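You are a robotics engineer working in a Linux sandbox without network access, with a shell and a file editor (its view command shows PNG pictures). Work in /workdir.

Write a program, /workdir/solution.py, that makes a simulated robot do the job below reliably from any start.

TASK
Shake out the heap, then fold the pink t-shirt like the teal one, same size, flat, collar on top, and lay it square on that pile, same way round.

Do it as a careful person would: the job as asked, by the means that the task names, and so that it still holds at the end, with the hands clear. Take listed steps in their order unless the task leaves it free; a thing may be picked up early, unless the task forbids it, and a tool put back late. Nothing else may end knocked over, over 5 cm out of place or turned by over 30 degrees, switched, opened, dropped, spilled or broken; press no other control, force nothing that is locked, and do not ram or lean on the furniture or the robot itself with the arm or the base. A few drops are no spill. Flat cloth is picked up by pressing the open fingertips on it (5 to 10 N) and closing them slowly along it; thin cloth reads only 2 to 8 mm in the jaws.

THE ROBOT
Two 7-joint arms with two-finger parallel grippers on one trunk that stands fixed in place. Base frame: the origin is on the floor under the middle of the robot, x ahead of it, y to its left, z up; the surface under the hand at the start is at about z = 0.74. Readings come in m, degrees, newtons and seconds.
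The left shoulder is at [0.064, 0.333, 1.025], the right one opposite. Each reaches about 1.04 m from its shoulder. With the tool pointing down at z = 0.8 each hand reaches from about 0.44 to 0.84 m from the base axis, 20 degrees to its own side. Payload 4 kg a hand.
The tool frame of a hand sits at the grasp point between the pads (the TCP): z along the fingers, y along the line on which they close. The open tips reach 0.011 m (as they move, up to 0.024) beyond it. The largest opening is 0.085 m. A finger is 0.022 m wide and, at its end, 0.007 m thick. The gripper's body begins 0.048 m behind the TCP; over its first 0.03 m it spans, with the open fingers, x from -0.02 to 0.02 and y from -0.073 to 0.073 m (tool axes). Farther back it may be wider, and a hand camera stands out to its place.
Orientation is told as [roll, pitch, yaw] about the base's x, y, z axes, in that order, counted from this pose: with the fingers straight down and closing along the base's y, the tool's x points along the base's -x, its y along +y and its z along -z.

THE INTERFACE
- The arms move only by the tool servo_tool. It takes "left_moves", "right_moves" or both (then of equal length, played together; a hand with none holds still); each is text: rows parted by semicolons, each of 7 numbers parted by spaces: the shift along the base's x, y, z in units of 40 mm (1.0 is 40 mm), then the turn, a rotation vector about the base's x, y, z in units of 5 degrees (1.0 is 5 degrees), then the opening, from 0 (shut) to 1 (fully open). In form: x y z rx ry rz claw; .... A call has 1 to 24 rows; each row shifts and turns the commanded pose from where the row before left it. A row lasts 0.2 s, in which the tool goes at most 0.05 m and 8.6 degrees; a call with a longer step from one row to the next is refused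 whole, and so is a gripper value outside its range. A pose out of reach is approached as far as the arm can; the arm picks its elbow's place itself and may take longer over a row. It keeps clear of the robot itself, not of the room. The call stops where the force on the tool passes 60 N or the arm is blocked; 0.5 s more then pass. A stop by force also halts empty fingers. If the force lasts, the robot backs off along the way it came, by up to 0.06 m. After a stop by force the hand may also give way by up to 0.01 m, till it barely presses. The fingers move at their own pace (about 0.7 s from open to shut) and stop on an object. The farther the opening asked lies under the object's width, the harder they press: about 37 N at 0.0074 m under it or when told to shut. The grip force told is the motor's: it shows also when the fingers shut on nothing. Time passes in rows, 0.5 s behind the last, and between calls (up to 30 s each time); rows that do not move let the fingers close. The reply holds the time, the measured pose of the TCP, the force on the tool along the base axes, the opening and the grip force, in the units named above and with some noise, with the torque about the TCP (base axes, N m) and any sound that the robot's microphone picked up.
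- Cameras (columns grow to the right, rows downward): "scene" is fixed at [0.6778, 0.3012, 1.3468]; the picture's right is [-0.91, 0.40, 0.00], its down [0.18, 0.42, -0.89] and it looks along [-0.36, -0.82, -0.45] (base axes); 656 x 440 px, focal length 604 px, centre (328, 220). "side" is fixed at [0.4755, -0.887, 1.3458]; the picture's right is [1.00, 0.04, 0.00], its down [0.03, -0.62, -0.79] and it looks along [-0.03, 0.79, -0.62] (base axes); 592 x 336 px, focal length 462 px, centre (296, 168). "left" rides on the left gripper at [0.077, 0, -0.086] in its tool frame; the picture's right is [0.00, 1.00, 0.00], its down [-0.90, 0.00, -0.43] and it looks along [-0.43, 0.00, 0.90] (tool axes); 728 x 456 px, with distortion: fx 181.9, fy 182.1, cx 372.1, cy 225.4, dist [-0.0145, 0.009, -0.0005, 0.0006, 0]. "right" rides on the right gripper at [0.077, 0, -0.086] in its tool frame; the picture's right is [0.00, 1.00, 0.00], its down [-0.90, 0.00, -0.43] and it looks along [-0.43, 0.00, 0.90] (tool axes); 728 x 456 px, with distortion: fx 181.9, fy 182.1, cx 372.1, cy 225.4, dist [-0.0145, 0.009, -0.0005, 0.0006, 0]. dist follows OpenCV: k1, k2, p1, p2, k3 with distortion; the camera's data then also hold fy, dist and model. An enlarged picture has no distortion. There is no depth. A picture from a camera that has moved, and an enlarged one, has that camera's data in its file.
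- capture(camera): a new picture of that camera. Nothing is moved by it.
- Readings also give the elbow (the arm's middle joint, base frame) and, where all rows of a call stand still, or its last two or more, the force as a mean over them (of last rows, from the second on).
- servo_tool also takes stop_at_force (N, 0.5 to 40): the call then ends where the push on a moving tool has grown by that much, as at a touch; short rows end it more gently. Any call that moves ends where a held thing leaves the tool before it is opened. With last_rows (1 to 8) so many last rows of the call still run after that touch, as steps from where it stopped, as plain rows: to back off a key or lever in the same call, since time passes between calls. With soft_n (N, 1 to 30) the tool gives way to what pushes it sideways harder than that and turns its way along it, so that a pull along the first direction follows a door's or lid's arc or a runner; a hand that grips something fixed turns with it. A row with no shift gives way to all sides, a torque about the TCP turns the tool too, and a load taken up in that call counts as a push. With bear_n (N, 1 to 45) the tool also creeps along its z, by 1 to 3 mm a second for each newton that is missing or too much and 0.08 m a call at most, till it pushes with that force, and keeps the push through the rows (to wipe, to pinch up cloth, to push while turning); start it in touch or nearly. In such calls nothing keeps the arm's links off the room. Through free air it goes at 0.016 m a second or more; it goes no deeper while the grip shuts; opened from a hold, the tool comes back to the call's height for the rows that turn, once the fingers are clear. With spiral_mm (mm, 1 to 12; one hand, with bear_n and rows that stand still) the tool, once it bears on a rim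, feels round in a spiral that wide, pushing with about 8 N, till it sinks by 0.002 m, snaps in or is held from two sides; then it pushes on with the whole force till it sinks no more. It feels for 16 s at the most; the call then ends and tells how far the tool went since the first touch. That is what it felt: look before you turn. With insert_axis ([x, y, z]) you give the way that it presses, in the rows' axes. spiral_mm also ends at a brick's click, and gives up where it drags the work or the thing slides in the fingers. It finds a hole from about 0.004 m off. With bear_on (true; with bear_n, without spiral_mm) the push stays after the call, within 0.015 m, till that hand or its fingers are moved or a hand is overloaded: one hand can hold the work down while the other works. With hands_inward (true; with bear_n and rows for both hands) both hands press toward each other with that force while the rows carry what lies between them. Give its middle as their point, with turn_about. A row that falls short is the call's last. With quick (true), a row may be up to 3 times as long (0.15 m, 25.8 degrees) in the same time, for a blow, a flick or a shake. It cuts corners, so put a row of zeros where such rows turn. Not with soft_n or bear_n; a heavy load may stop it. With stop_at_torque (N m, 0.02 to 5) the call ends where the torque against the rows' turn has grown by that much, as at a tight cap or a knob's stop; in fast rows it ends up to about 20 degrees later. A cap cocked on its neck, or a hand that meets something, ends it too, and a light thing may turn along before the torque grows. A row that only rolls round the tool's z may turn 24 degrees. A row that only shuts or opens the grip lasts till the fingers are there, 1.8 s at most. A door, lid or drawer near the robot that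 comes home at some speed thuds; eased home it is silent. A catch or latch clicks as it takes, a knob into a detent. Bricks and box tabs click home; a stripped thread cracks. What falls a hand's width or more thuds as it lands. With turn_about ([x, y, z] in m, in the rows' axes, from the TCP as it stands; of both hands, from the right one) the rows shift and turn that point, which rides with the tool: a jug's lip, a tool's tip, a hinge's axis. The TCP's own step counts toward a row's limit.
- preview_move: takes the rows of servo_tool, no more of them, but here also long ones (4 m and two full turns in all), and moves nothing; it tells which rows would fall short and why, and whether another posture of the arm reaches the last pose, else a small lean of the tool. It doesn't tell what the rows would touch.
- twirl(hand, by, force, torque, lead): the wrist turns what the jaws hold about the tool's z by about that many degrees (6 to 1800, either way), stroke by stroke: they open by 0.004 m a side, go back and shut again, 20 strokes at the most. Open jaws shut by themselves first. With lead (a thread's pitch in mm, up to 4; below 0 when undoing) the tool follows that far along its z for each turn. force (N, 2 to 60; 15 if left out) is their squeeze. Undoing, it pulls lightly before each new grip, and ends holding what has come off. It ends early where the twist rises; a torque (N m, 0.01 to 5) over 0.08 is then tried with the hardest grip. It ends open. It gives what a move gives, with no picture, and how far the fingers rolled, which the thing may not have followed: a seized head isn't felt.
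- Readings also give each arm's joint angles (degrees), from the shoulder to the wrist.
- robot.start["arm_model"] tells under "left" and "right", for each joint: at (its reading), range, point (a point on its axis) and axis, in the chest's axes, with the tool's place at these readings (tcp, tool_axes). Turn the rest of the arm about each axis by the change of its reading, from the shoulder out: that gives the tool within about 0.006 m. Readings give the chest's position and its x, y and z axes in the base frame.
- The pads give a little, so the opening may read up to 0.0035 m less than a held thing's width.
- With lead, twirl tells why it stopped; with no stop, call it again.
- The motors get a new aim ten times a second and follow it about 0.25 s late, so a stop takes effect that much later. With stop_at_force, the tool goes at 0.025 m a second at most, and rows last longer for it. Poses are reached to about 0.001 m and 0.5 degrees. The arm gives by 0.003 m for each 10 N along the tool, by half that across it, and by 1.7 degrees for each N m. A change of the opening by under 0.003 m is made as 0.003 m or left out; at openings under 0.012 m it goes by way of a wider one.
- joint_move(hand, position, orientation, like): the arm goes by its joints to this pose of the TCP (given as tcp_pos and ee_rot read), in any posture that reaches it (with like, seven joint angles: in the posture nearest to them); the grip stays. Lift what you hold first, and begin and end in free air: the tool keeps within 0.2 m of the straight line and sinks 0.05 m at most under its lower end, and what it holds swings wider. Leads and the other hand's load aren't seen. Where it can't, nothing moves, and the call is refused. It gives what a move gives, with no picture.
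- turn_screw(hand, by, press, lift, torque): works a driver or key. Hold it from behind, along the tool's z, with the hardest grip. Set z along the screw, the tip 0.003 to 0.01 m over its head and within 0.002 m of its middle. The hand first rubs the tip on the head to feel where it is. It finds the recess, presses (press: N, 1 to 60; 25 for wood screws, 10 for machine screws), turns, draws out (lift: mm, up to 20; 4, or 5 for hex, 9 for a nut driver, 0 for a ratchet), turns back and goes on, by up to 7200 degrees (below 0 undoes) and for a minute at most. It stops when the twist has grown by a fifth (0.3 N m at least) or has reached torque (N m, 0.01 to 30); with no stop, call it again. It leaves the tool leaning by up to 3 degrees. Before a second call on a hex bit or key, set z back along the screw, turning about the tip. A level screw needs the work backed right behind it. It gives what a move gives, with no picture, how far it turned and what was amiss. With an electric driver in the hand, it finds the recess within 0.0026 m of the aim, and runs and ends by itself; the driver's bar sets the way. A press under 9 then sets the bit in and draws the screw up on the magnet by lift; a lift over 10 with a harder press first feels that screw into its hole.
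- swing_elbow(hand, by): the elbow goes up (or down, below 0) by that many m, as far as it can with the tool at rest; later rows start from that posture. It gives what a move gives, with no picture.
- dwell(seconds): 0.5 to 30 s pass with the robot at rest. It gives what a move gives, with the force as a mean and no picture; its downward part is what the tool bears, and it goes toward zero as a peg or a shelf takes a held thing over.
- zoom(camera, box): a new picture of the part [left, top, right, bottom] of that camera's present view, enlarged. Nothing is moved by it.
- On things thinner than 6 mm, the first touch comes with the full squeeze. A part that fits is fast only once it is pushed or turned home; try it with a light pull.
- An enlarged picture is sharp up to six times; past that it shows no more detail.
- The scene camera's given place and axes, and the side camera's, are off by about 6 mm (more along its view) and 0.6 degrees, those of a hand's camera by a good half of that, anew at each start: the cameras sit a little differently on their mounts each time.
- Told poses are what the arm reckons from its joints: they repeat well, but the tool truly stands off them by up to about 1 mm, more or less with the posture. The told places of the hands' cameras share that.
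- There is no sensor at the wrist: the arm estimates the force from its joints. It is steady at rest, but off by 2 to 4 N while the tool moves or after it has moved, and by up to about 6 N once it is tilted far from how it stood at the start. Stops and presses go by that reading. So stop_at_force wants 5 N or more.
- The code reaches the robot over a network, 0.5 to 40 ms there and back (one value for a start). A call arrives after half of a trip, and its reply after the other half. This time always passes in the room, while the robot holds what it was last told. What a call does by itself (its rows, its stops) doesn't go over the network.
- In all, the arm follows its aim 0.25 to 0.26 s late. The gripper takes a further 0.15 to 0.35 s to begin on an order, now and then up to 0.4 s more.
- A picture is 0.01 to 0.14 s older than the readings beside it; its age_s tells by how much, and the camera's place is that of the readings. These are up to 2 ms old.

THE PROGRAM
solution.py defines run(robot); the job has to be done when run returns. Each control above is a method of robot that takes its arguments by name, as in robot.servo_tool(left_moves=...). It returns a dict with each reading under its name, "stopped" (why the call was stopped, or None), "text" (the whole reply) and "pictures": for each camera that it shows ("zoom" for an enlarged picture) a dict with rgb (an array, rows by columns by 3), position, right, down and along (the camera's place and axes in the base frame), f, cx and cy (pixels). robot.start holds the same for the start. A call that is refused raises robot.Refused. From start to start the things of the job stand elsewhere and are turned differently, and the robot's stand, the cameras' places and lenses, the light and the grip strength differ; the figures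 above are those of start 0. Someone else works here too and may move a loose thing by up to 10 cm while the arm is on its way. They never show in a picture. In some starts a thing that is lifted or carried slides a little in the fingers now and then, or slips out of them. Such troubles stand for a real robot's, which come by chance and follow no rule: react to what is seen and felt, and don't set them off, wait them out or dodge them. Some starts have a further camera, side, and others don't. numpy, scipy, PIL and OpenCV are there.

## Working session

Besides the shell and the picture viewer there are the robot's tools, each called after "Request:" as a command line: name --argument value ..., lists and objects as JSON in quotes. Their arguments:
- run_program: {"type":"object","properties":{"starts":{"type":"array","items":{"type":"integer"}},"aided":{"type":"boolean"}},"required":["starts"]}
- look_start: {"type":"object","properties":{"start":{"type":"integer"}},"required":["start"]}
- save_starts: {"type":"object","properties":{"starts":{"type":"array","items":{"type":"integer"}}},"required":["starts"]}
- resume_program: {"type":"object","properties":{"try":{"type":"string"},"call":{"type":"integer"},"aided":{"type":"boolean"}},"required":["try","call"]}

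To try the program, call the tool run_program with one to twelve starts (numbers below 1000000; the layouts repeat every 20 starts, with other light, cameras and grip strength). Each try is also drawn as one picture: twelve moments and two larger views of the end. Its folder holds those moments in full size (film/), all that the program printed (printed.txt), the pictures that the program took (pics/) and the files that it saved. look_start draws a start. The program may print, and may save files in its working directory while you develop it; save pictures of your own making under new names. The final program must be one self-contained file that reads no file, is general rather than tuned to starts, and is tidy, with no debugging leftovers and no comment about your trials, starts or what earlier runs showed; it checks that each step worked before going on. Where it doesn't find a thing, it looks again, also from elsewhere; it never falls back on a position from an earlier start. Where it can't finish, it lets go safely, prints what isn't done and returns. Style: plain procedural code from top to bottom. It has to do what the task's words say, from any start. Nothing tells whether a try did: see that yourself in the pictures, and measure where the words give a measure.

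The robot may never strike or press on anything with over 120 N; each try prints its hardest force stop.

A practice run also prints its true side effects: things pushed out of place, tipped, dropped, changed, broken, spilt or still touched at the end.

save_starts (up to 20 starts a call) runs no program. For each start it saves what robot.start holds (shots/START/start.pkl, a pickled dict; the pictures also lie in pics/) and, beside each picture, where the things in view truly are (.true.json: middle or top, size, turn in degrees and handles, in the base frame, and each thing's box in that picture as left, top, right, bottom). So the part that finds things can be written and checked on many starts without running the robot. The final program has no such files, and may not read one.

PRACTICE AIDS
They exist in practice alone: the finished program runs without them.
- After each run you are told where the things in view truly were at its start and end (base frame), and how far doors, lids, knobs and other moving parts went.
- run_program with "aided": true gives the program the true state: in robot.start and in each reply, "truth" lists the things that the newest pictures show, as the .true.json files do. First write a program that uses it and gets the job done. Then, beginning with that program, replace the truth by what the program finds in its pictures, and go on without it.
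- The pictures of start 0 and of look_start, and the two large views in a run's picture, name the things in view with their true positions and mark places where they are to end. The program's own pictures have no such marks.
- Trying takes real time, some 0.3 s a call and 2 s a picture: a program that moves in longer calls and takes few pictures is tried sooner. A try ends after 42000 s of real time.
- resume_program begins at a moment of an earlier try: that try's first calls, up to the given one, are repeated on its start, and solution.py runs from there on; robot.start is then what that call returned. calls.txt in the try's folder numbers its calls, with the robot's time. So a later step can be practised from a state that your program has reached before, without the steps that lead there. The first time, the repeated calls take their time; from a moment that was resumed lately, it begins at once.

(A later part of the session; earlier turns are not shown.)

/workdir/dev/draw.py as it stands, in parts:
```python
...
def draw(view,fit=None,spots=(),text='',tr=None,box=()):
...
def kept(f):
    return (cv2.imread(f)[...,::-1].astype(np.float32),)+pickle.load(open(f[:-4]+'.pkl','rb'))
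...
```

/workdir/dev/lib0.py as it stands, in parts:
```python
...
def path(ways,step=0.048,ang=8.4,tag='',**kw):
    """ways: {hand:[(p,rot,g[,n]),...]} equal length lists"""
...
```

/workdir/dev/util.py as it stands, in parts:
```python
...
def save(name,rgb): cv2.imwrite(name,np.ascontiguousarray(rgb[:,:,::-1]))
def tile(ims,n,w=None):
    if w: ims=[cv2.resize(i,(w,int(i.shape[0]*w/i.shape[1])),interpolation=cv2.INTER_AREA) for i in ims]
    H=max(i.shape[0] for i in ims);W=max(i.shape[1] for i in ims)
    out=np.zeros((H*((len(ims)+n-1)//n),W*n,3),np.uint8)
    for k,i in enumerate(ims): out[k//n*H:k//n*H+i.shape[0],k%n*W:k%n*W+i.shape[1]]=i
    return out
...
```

View /workdir/view/b.png

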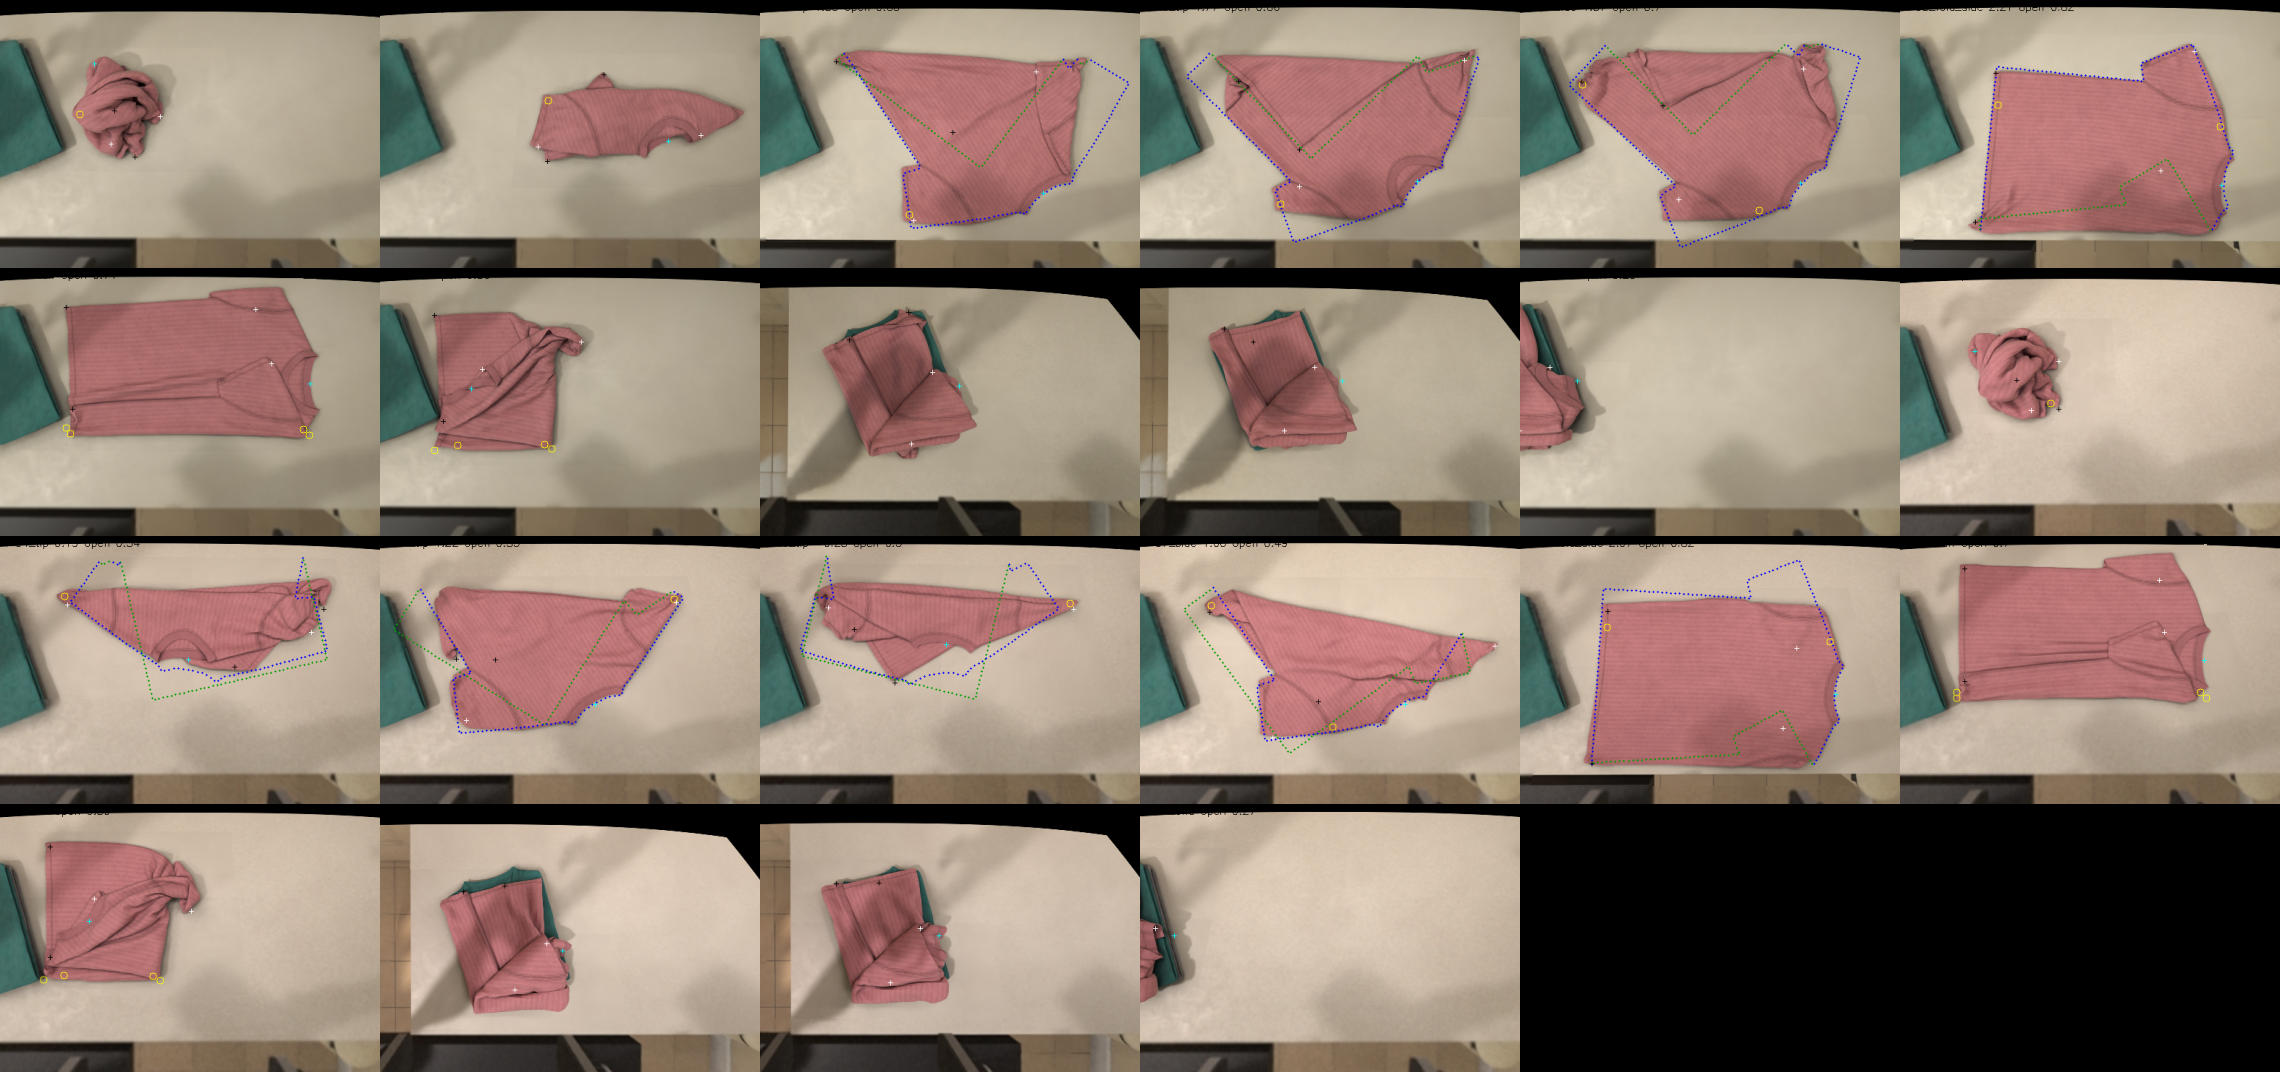

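View /workdir/view/a.png

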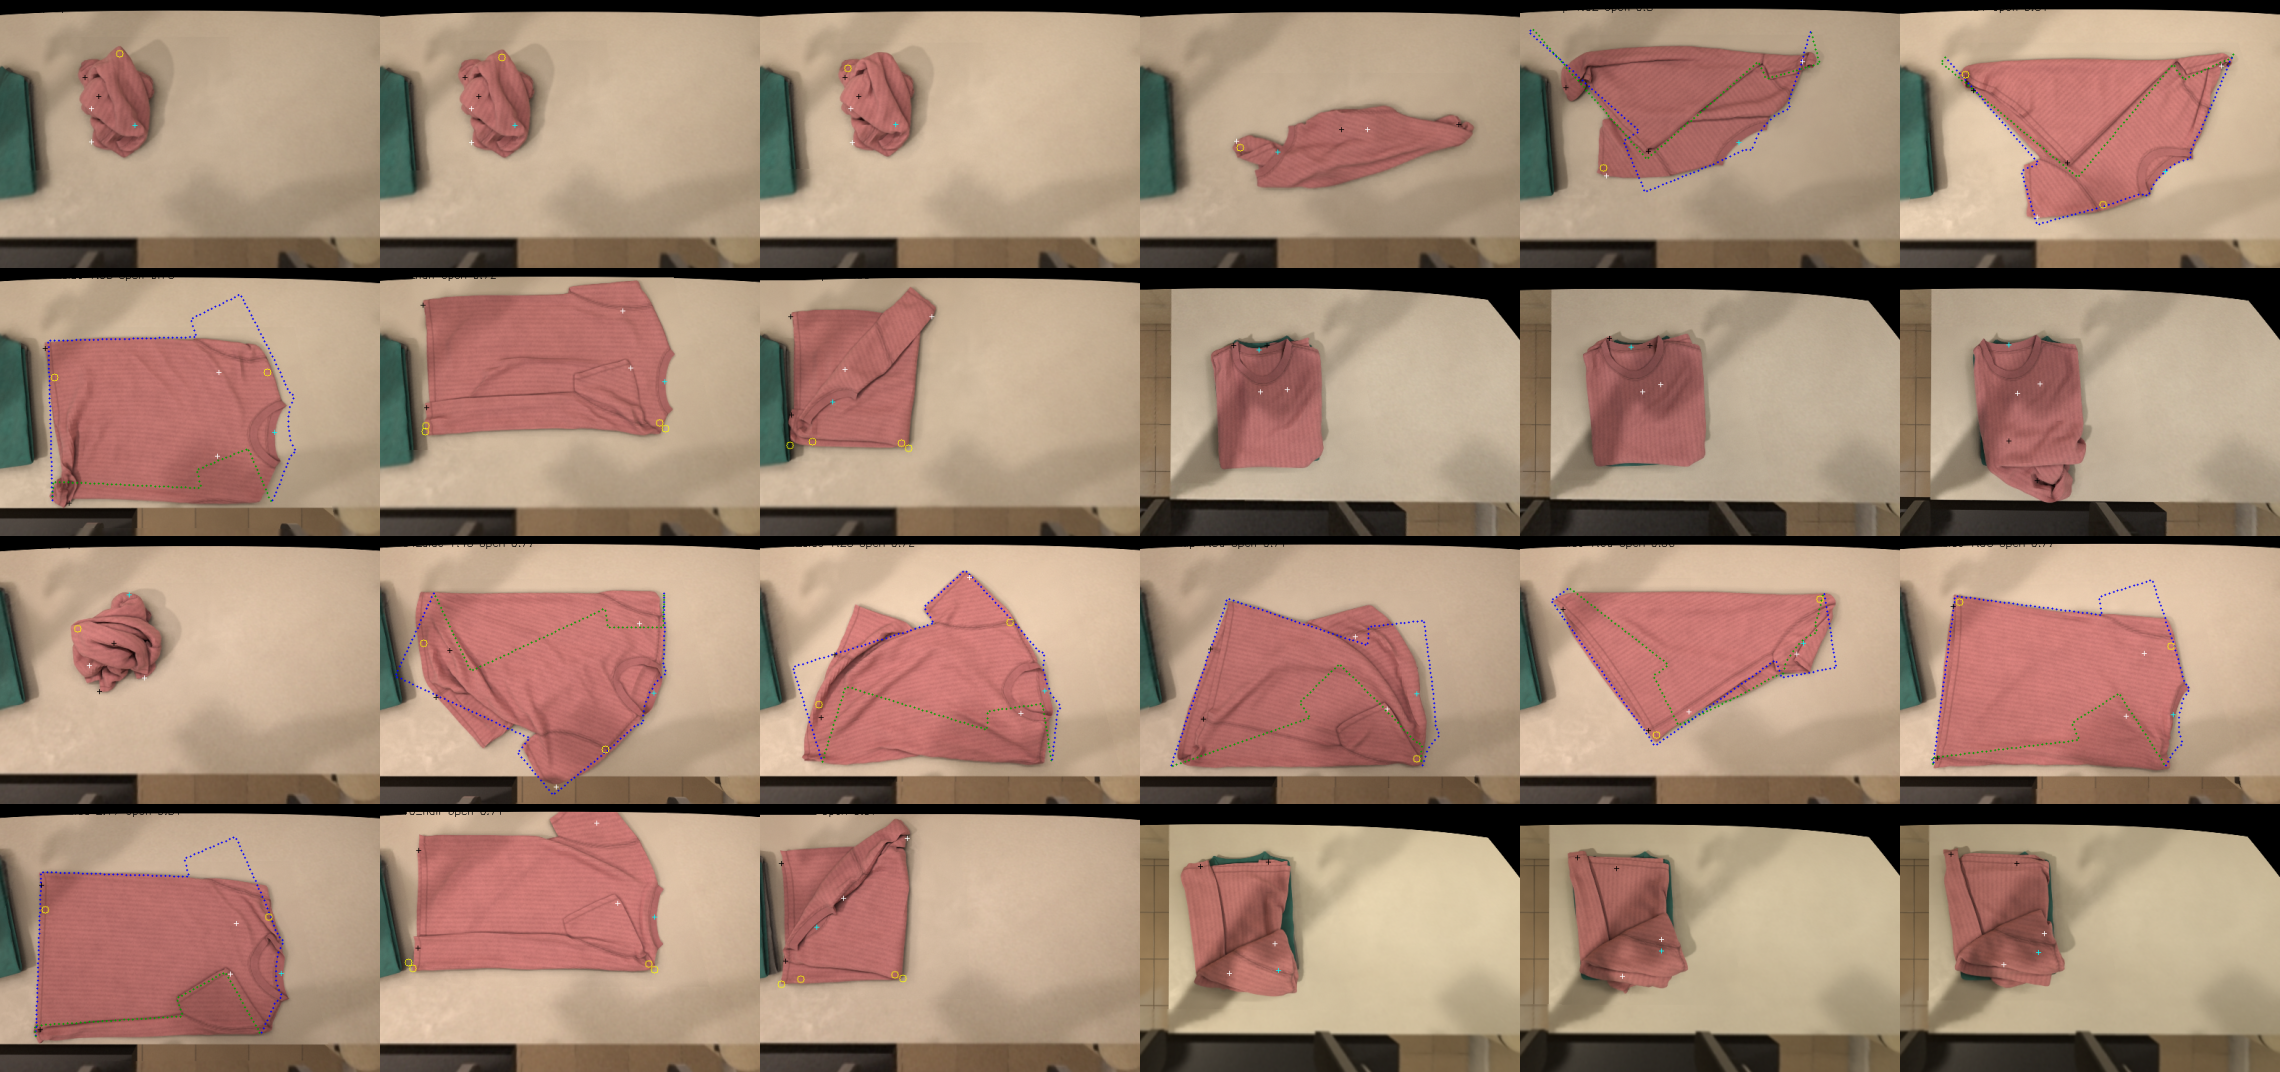

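```bash
cd /workdir; python3 dev/draw.py 6 runs/009_start{0,1,3,5,7}; for k in 0 1 3 5; do echo == $k; grep -v "^ *pic" runs/009_start$k/log.txt | grep -B3 -A1 "SHORT.*reach\|SHORT.*left the" | cut -c1-250 | head -22; done; for k in 6 7 9 11; do echo == $k; grep -v "^ *pic" runs/009_start$k/log.txt | grep -v "^  File\|^    [a-z~ ]*[a-z~^][^:]\|kept" | cut -c1-170 | (grep -B6 -m1 Traceback || tail -6); done;  tail -6 runs/009_start9/log.txt | cut -c1-170; tail -6 runs/009_start11/log.txt | cut -c1-170
```

```text
== 0
[over 6r] real 16 sim 154.8 (+3.6)  
     l:[0.5636, -0.2587, 0.8931] F[2.8, 1.1, 0.4] w0.0468 g0.1 q[52, 61, -19, 42, 42, 64, -66] [-7. 30. -0.] 
     r:[0.3002, -0.334, 0.8962] F[-3.0, 1.7, -0.2] w0.0468 g0.1 q[-35, 33, -50, 114, 20, 72, -24] [  4. -30.  -0.]
     SHORT 0.111 ['left hand out of reach, approached as far as the arm can: row 5 (row 5: the arm would meet the other arm; short by 0.044 m and 3.0 degrees)', 'right hand out of reach, approached as far as the arm can: row 5 (row 5: the arm would m
TROUBLE a hand fell short
== 1
[lift 8r] real 83 sim 143.6 (+1.7)  
     l:[0.6715, -0.2072, 0.8132] F[-2.2, 1.9, -1.0] w0.0032 g29.5 q[47, 71, -14, 38, 47, 57, -69] [-75.  55.   0.] 
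     r:[0.3353, -0.3217, 0.878] F[-1.7, -2.3, -1.0] w0.0036 g28.6 q[-25, 41, -49, 107, 27, 77, -21] [-74.  32.   2.]
     SHORT 0.628 ['left hand out of reach, approached as far as the arm can: row 2 (row 2: the arm would meet the other arm; short by 0.047 m and 0.0 degrees)']
TROUBLE a hand fell short
== 3
[over 6r] real 19 sim 252.2 (+5.3)  
     l:[0.6218, -0.271, 0.8603] F[0.2, 0.7, -0.6] w0.0468 g0.0 q[45, 72, -45, 36, 76, 67, -72] [-7. 35. -0.] 
     r:[0.2843, -0.3577, 0.8763] F[-2.2, 0.0, -0.8] w0.0468 g0.1 q[-34, 38, -49, 116, 26, 73, -21] [ 10. -33.   0.]
     SHORT 0.088 ['right hand out of reach, approached as far as the arm can: row 5 (row 5: the arm would meet the other arm; short by 0.02 m and 2.0 degrees)']
TROUBLE a hand fell short
[clear 2r] real 3 sim 253.4 (+1.2)  
     l:[0.6217, -0.271, 0.8603] F[0.7, 0.7, -0.4] w0.0576 g0.0 q[46, 72, -45, 36, 76, 67, -73] [-10.  39.  -5.]
     SHORT 0.149 ['left hand out of reach, approached as far as the arm can: row 1 (row 1: the arm would meet the other arm; short by 0.074 m and 3.0 degrees)']
Traceback (most recent call last):
--

[clear 2r] real 3 sim 254.7 (+1.3)  
     l:[0.6217, -0.271, 0.8603] F[0.6, 0.8, -0.3] w0.0687 g0.0 q[46, 72, -45, 36, 76, 67, -73] [-10.  39.  -4.]
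     SHORT 0.149 ['left hand out of reach, approached as far as the arm can: row 1 (row 1: the arm would meet the other arm; short by 0.075 m and 3.0 degrees)']
== 5
TROUBLE the cloth is not in the fingers
[empty 2r] real 43 sim 150.2 (+1.2)  
     l:[0.265, -0.5097, 0.7862] F[1.0, -0.7, 2.7] w0.034 g0.0 q[74, 75, -27, 37, 54, 44, -47] [-59.  36.  -0.]
     SHORT 0.043 ['left hand out of reach, approached as far as the arm can: row 1 (row 1: the arm would meet the other arm; short by 0.019 m and 0.0 degrees)']
Traceback (most recent call last):
== 6
[watch 5r] real 15 sim 53.5 (+4.1)  
     l:[0.5113, -0.0233, 1.186] F[-0.9, -0.4, 0.4] w0.0851 g0.0 q[-43, 37, -90, 114, 46, -4, -7] [-62.  75.   0.]
[over 6r] real 46 sim 56.0 (+2.5)  
     r:[0.611, -0.5433, 0.7874] F[0.0, 1.1, -0.4] w0.0467 g0.0 q[-14, 53, 15, 73, -14, 56, -26] [-57.   0.   0.]
[down 2r] real 90 sim 56.9 (+0.9)  
     r:[0.6125, -0.5439, 0.7672] F[-1.6, 1.6, 12.4] w0.0481 g2.5 q[-14, 55, 14, 73, -15, 53, -26] [-57.   0.   0.]
Traceback (most recent call last):
== 7
     l:[0.4159, -0.2396, 1.008] F[-1.0, 1.5, -1.2] w0.0683 g0.0 q[28, 45, -58, 74, 50, 56, -27] [-62.  28.   0.]
  tip (0.483-0.326j) (0.374-0.928j)
[over 3r] real 81 sim 176.1 (+1.8)  
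     l:[0.4845, -0.3276, 0.7901] F[-2.1, 0.1, -2.0] w0.0423 g0.0 q[44, 76, -51, 36, 51, 64, -4] [-68.  17.   0.]
[down 2r] real 41 sim 177.0 (+0.9)  
     l:[0.4852, -0.3288, 0.7668] F[-0.8, 0.9, 3.7] w0.0428 g0.8 q[44, 78, -50, 35, 51, 63, -4] [-68.  16.   0.]
Traceback (most recent call last):
== 9
== 11
   pic 027_right.png plan
[watch 5r] real 16 sim 51.9 (+4.3)  
     l:[0.5105, -0.0229, 1.1854] F[-1.9, -1.1, -0.1] w0.0851 g0.1 q[-43, 37, -89, 114, 46, -4, -7] [-62.  75.   0.]
  kept 03_heap area 0.04 {'name': 'pink t-shirt', 'centre': [0.557, -0.443, 0.783], 'corners': [[0.491, -0.548, 0.822], [0.623, -0.577, 0.748], [0.663, -0.351, 0.746], [0
[heap 10r] real 81 sim 54.5 (+2.6)  
     r:[0.5622, -0.4385, 0.7973] F[1.4, 1.3, 4.3] w0.0683 g1.6 q[-21, 45, -15, 90, 15, 46, -11] [-12.   0.   0.]
   pic 026_right.png plan
[watch 5r] real 18 sim 50.9 (+4.4)  
     l:[0.5104, -0.0229, 1.1852] F[-1.1, 6.6, -2.5] w0.0851 g0.1 q[-43, 36, -89, 114, 45, -5, -6] [-62.  75.   0.]
  kept 03_heap area 0.042 {'name': 'pink t-shirt', 'centre': [0.566, -0.442, 0.783], 'corners': [[0.463, -0.36, 0.762], [0.581, -0.566, 0.822], [0.702, -0.504, 0.748], [0
[heap 10r] real 88 sim 53.5 (+2.6)  
     r:[0.5704, -0.4344, 0.7971] F[0.2, 1.1, 3.7] w0.0686 g0.5 q[-21, 46, -16, 89, 16, 47, -12] [-11.   0.   0.]
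```

View /workdir/view/a.png

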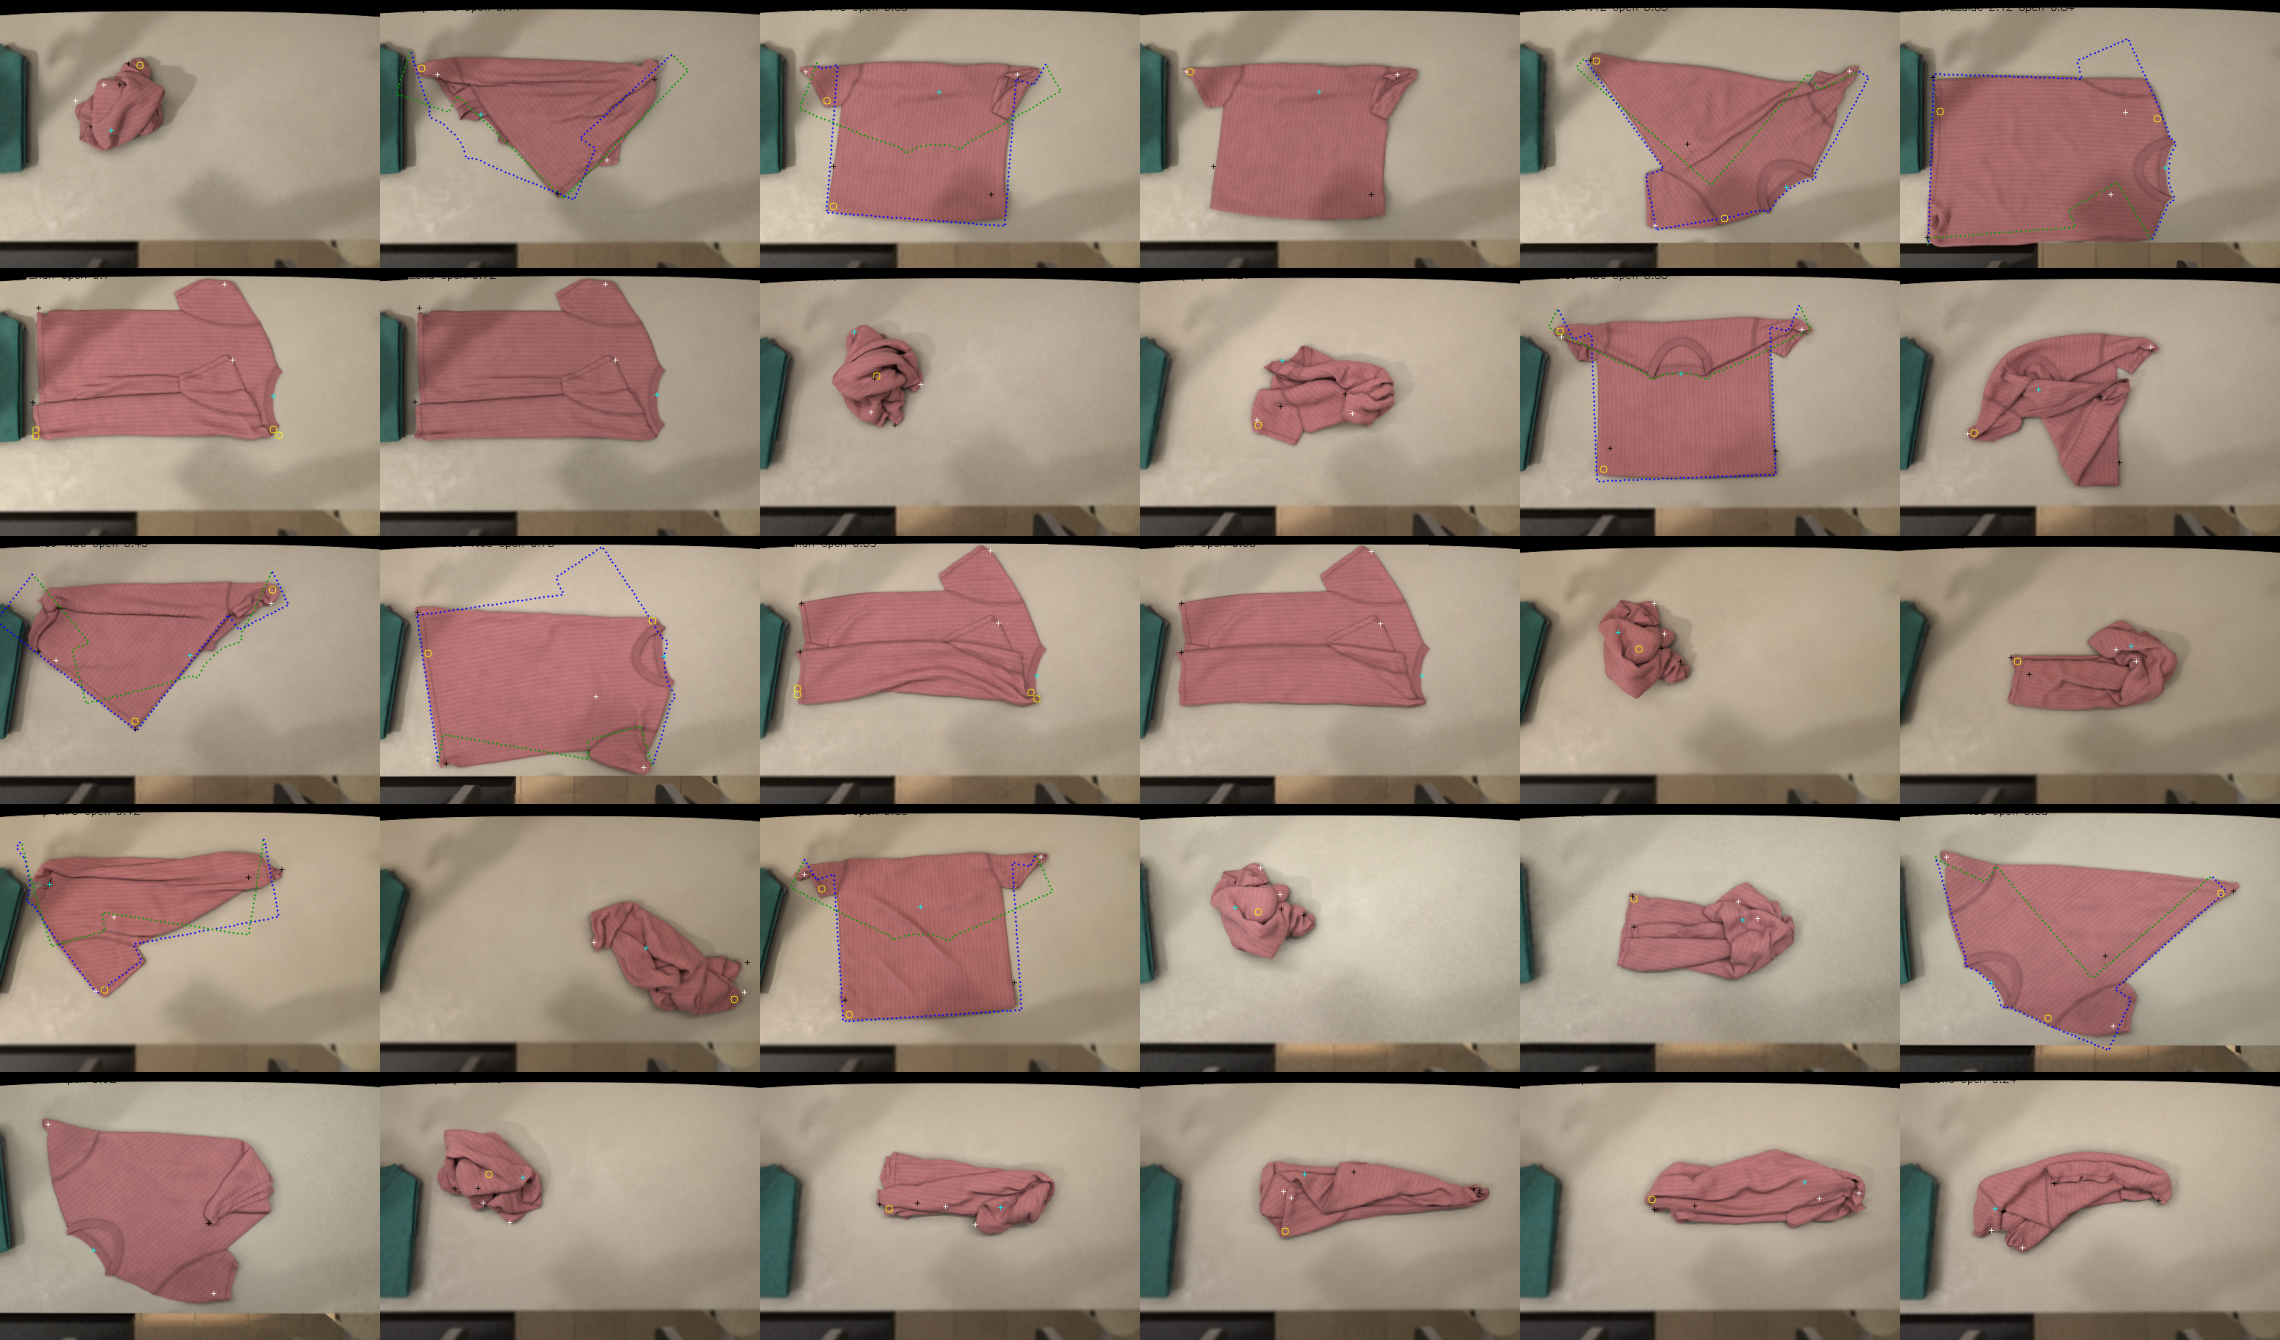

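```bash
cd /workdir; python3 - <<'EOF'
import sys; sys.path.insert(0,'dev')
import util,draw,glob,numpy as np,cv2
ims=[]
for k in (2,4,8,10):
    f=sorted(glob.glob(f'runs/009_start{k}/v*lift.png'))[-1]
    v,fit,spots,tr,cr=draw.kept(f); ims.append(cv2.resize(draw.draw(v*1.2,None,spots,'',None,(0.34,0.76,-0.64,-0.16)),None,fx=2,fy=2,interpolation=cv2.INTER_CUBIC))
for f in sorted(glob.glob('runs/009_start8/v*result.png')):
    v,fit,spots,tr,cr=draw.kept(f); ims.append(cv2.resize(draw.draw(v*1.2,None,spots,'',tr,(0.27,0.71,-0.29,0.19)),None,fx=2,fy=2,interpolation=cv2.INTER_CUBIC))
v=draw.kept(sorted(glob.glob('runs/009_start8/v*pile.png'))[-1])[0]; ims.append(cv2.resize(draw.draw(v*1.2,None,[],'',None,(0.27,0.71,-0.29,0.19)),None,fx=2,fy=2,interpolation=cv2.INTER_CUBIC))
util.save('view/a.png',util.tile(ims,4))
EOF
grep -h "^\[shut" runs/009_start*/log.txt | awk '{print $1,$2,$(NF-3),$NF}' | sort -k3 -n | tail -12 | tr '\n' ';'; echo; for k in 6 7 9 11; do ls -l --time-style=+%T runs/009_start$k/ | awk '{print $6,$7}' | tr '\n' ' '; echo; done; tail -4 runs/009_start6/calls.txt | cut -c1-300; grep -h "package\|  edge\|result\|  lay" runs/009_start8/log.txt | cut -c1-400
```

```text
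[shut 8r] 339 (+6.9);[shut 8r] 341 (+6.9);[shut 8r] 342 (+4.3);[shut 8r] 348 (+3.3);[shut 8r] 353 (+4.1);[shut 8r] 372 (+6.9);[shut 8r] 397 (+6.9);[shut 8r] 441 (+3.7);[shut 8r] 455 (+6.9);[shut 8r] 465 (+3.7);[shut 8r] 499 (+3.9);[shut 8r] 527 (+3.9);
  00:00:00 calls.txt 08:32:32 film 00:00:00 film.png 08:32:15 log.txt 08:32:13 pics 08:28:52 printed.txt 08:14:06 solution.py 08:14:56 v01_pile.pkl 08:14:56 v01_pile.png 08:16:13 v02_pile.pkl 08:16:13 v02_pile.png 08:16:45 v03_tip.pkl 08:16:45 v03_tip.png 08:32:15 v04_end.pkl 08:32:15 v04_end.png 
  00:00:00 calls.txt 09:33:00 film 00:00:00 film.png 09:32:23 log.txt 09:32:22 pics 09:28:04 printed.txt 08:14:39 solution.py 08:15:31 v01_pile.pkl 08:15:31 v01_pile.png 08:16:54 v02_pile.pkl 08:16:54 v02_pile.png 08:17:31 v03_heap.pkl 08:17:31 v03_heap.png 08:39:21 v04_tip.pkl 08:39:21 v04_tip.png 08:50:35 v05_tip.pkl 08:50:35 v05_tip.png 09:04:50 v06_tip.pkl 09:04:50 v06_tip.png 09:32:23 v07_end.pkl 09:32:23 v07_end.png 
  08:18:11 log.txt 08:16:38 pics 08:14:08 printed.txt 08:14:07 solution.py 08:14:57 v01_pile.pkl 08:14:57 v01_pile.png 08:16:16 v02_pile.pkl 08:16:16 v02_pile.png 08:16:50 v03_heap.pkl 08:16:50 v03_heap.png 
  08:18:56 log.txt 08:17:15 pics 08:14:39 printed.txt 08:14:39 solution.py 08:15:33 v01_pile.pkl 08:15:33 v01_pile.png 08:16:50 v02_pile.pkl 08:16:50 v02_pile.png 08:17:28 v03_heap.pkl 08:17:28 v03_heap.png 
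31 80.3 s zoom
32 80.4 s zoom
33 80.5 s zoom
34 80.7 s zoom
  edge (0.407-0.226j) (0.414-0.89j) 0.664 0.637
  package 0.343 0.249 collar left False
  lay {'along': np.float64(-0.026660637418358363), 'held': 0, 'loose': 0} spare 0.0
  kept 13_result area 0.098 {'name': 'pink t-shirt', 'centre': [0.474, -0.051, 0.793], 'corners': [[0.307, 0.071, 0.794], [0.349, -0.186, 0.799], [0.655, -0.157, 0.792], [0.612, 0.105, 0.791]], 'top_z': 0.826, 'own_corners': [[0.643, 0.041, 0.784], [0.644, -0.053, 0.789], [0.516, -0.035, 0.787], [0.522, -0.108, 0.793]], 'lies_open': 0.27, 'neck': [0.631, -0.03, 0.787]}
  result [-0.022 -0.002 -0.002  0.004] (np.complex128(0.47984564304351807-0.05647885613143444j), np.complex128(0.9981310262663664+0.06111018244835455j), np.float64(0.3584717096096667), np.float64(0.30119112654011726)) {'middle': np.complex128(0.48875170946121216-0.05402068607509136j), 'axis': np.complex128(0.9965457381115151+0.08304572142099927j), 'length': np.float64(0.36755926157913943), 'width'
   pic 241_scene.png result {'own_corners': [[0.643, 0.041, 0.784], [0.644, -0.053, 0.789], [0.516, -0.035, 0.787], [0.522, -0.108, 0.793]], 'lies_open': 0.27, 'neck': [0.631, -0.03, 0.787]}
   pic 242_right.png result {'own_corners': [[0.643, 0.041, 0.784], [0.644, -0.053, 0.789], [0.516, -0.035, 0.787], [0.522, -0.108, 0.793]], 'lies_open': 0.27, 'neck': [0.631, -0.03, 0.787]}
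   pic 243_left.png result {'own_corners': [[0.643, 0.041, 0.784], [0.644, -0.053, 0.789], [0.516, -0.035, 0.787], [0.522, -0.108, 0.793]], 'lies_open': 0.27, 'neck': [0.631, -0.03, 0.787]}
   pic 244_side.png result {'own_corners': [[0.643, 0.041, 0.784], [0.644, -0.053, 0.789], [0.516, -0.035, 0.787], [0.522, -0.108, 0.793]], 'lies_open': 0.27, 'neck': [0.631, -0.03, 0.787]}
  lay {'along': np.float64(-0.01652909052259295), 'held': np.float64(0.0024099876885276816), 'loose': np.float64(0.004484459466825241)} spare 0.0
  kept 14_result area 0.108 {'name': 'pink t-shirt', 'centre': [0.483, -0.046, 0.792], 'corners': [[0.315, 0.086, 0.792], [0.347, -0.193, 0.808], [0.669, -0.157, 0.785], [0.634, 0.111, 0.779]], 'top_z': 0.831, 'own_corners': [[0.663, 0.052, 0.782], [0.644, -0.06, 0.783], [0.516, -0.04, 0.78], [0.536, -0.09, 0.792]], 'lies_open': 0.29, 'neck': [0.641, -0.008, 0.787]}
  result [-0.01  -0.007  0.017  0.01 ] (np.complex128(0.4895460605621338-0.04661872796714306j), np.complex128(0.9988313978979396+0.04833051383797587j), np.float64(0.3700187532254526), np.float64(0.32900218725985336)) {'middle': np.complex128(0.48875170946121216-0.05402068607509136j), 'axis': np.complex128(0.9965457381115151+0.08304572142099927j), 'length': np.float64(0.36755926157913943), 'width':
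   pic 279_scene.png result {'own_corners': [[0.663, 0.052, 0.782], [0.644, -0.06, 0.783], [0.516, -0.04, 0.78], [0.536, -0.09, 0.792]], 'lies_open': 0.29, 'neck': [0.641, -0.008, 0.787]}
   pic 280_right.png result {'own_corners': [[0.663, 0.052, 0.782], [0.644, -0.06, 0.783], [0.516, -0.04, 0.78], [0.536, -0.09, 0.792]], 'lies_open': 0.29, 'neck': [0.641, -0.008, 0.787]}
   pic 281_left.png result {'own_corners': [[0.663, 0.052, 0.782], [0.644, -0.06, 0.783], [0.516, -0.04, 0.78], [0.536, -0.09, 0.792]], 'lies_open': 0.29, 'neck': [0.641, -0.008, 0.787]}
   pic 282_side.png result {'own_corners': [[0.663, 0.052, 0.782], [0.644, -0.06, 0.783], [0.516, -0.04, 0.78], [0.536, -0.09, 0.792]], 'lies_open': 0.29, 'neck': [0.641, -0.008, 0.787]}
  lay {'along': np.float64(-0.015167976842175496), 'held': np.float64(-0.014199085571556108), 'loose': np.float64(0.014616022852973948)} spare 0.03
  kept 15_result area 0.114 {'name': 'pink t-shirt', 'centre': [0.411, -0.061, 0.791], 'corners': [[0.295, 0.04, 0.788], [0.225, -0.165, 0.77], [0.637, -0.172, 0.801], [0.62, 0.094, 0.81]], 'top_z': 0.844, 'own_corners': [[0.27, -0.081, 0.747], [0.381, -0.002, 0.781], [0.513, -0.026, 0.78], [0.538, -0.089, 0.785]], 'lies_open': 0.31, 'neck': [0.646, -0.003, 0.781]}
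  result [-0.015  0.09  -0.007  0.001] (np.complex128(0.4380250573158264-0.06220094859600067j), np.complex128(0.996327700411213+0.08562192119449359j), np.float64(0.4686008961590578), np.float64(0.2911768082018234)) {'middle': np.complex128(0.48875170946121216-0.05402068607509136j), 'axis': np.complex128(0.9965457381115151+0.08304572142099927j), 'length': np.float64(0.36755926157913943), 'width': n
   pic 317_scene.png result {'own_corners': [[0.27, -0.081, 0.747], [0.381, -0.002, 0.781], [0.513, -0.026, 0.78], [0.538, -0.089, 0.785]], 'lies_open': 0.31, 'neck': [0.646, -0.003, 0.781]}
   pic 318_right.png result {'own_corners': [[0.27, -0.081, 0.747], [0.381, -0.002, 0.781], [0.513, -0.026, 0.78], [0.538, -0.089, 0.785]], 'lies_open': 0.31, 'neck': [0.646, -0.003, 0.781]}
   pic 319_left.png result {'own_corners': [[0.27, -0.081, 0.747], [0.381, -0.002, 0.781], [0.513, -0.026, 0.78], [0.538, -0.089, 0.785]], 'lies_open': 0.31, 'neck': [0.646, -0.003, 0.781]}
   pic 320_side.png result {'own_corners': [[0.27, -0.081, 0.747], [0.381, -0.002, 0.781], [0.513, -0.026, 0.78], [0.538, -0.089, 0.785]], 'lies_open': 0.31, 'neck': [0.646, -0.003, 0.781]}
```

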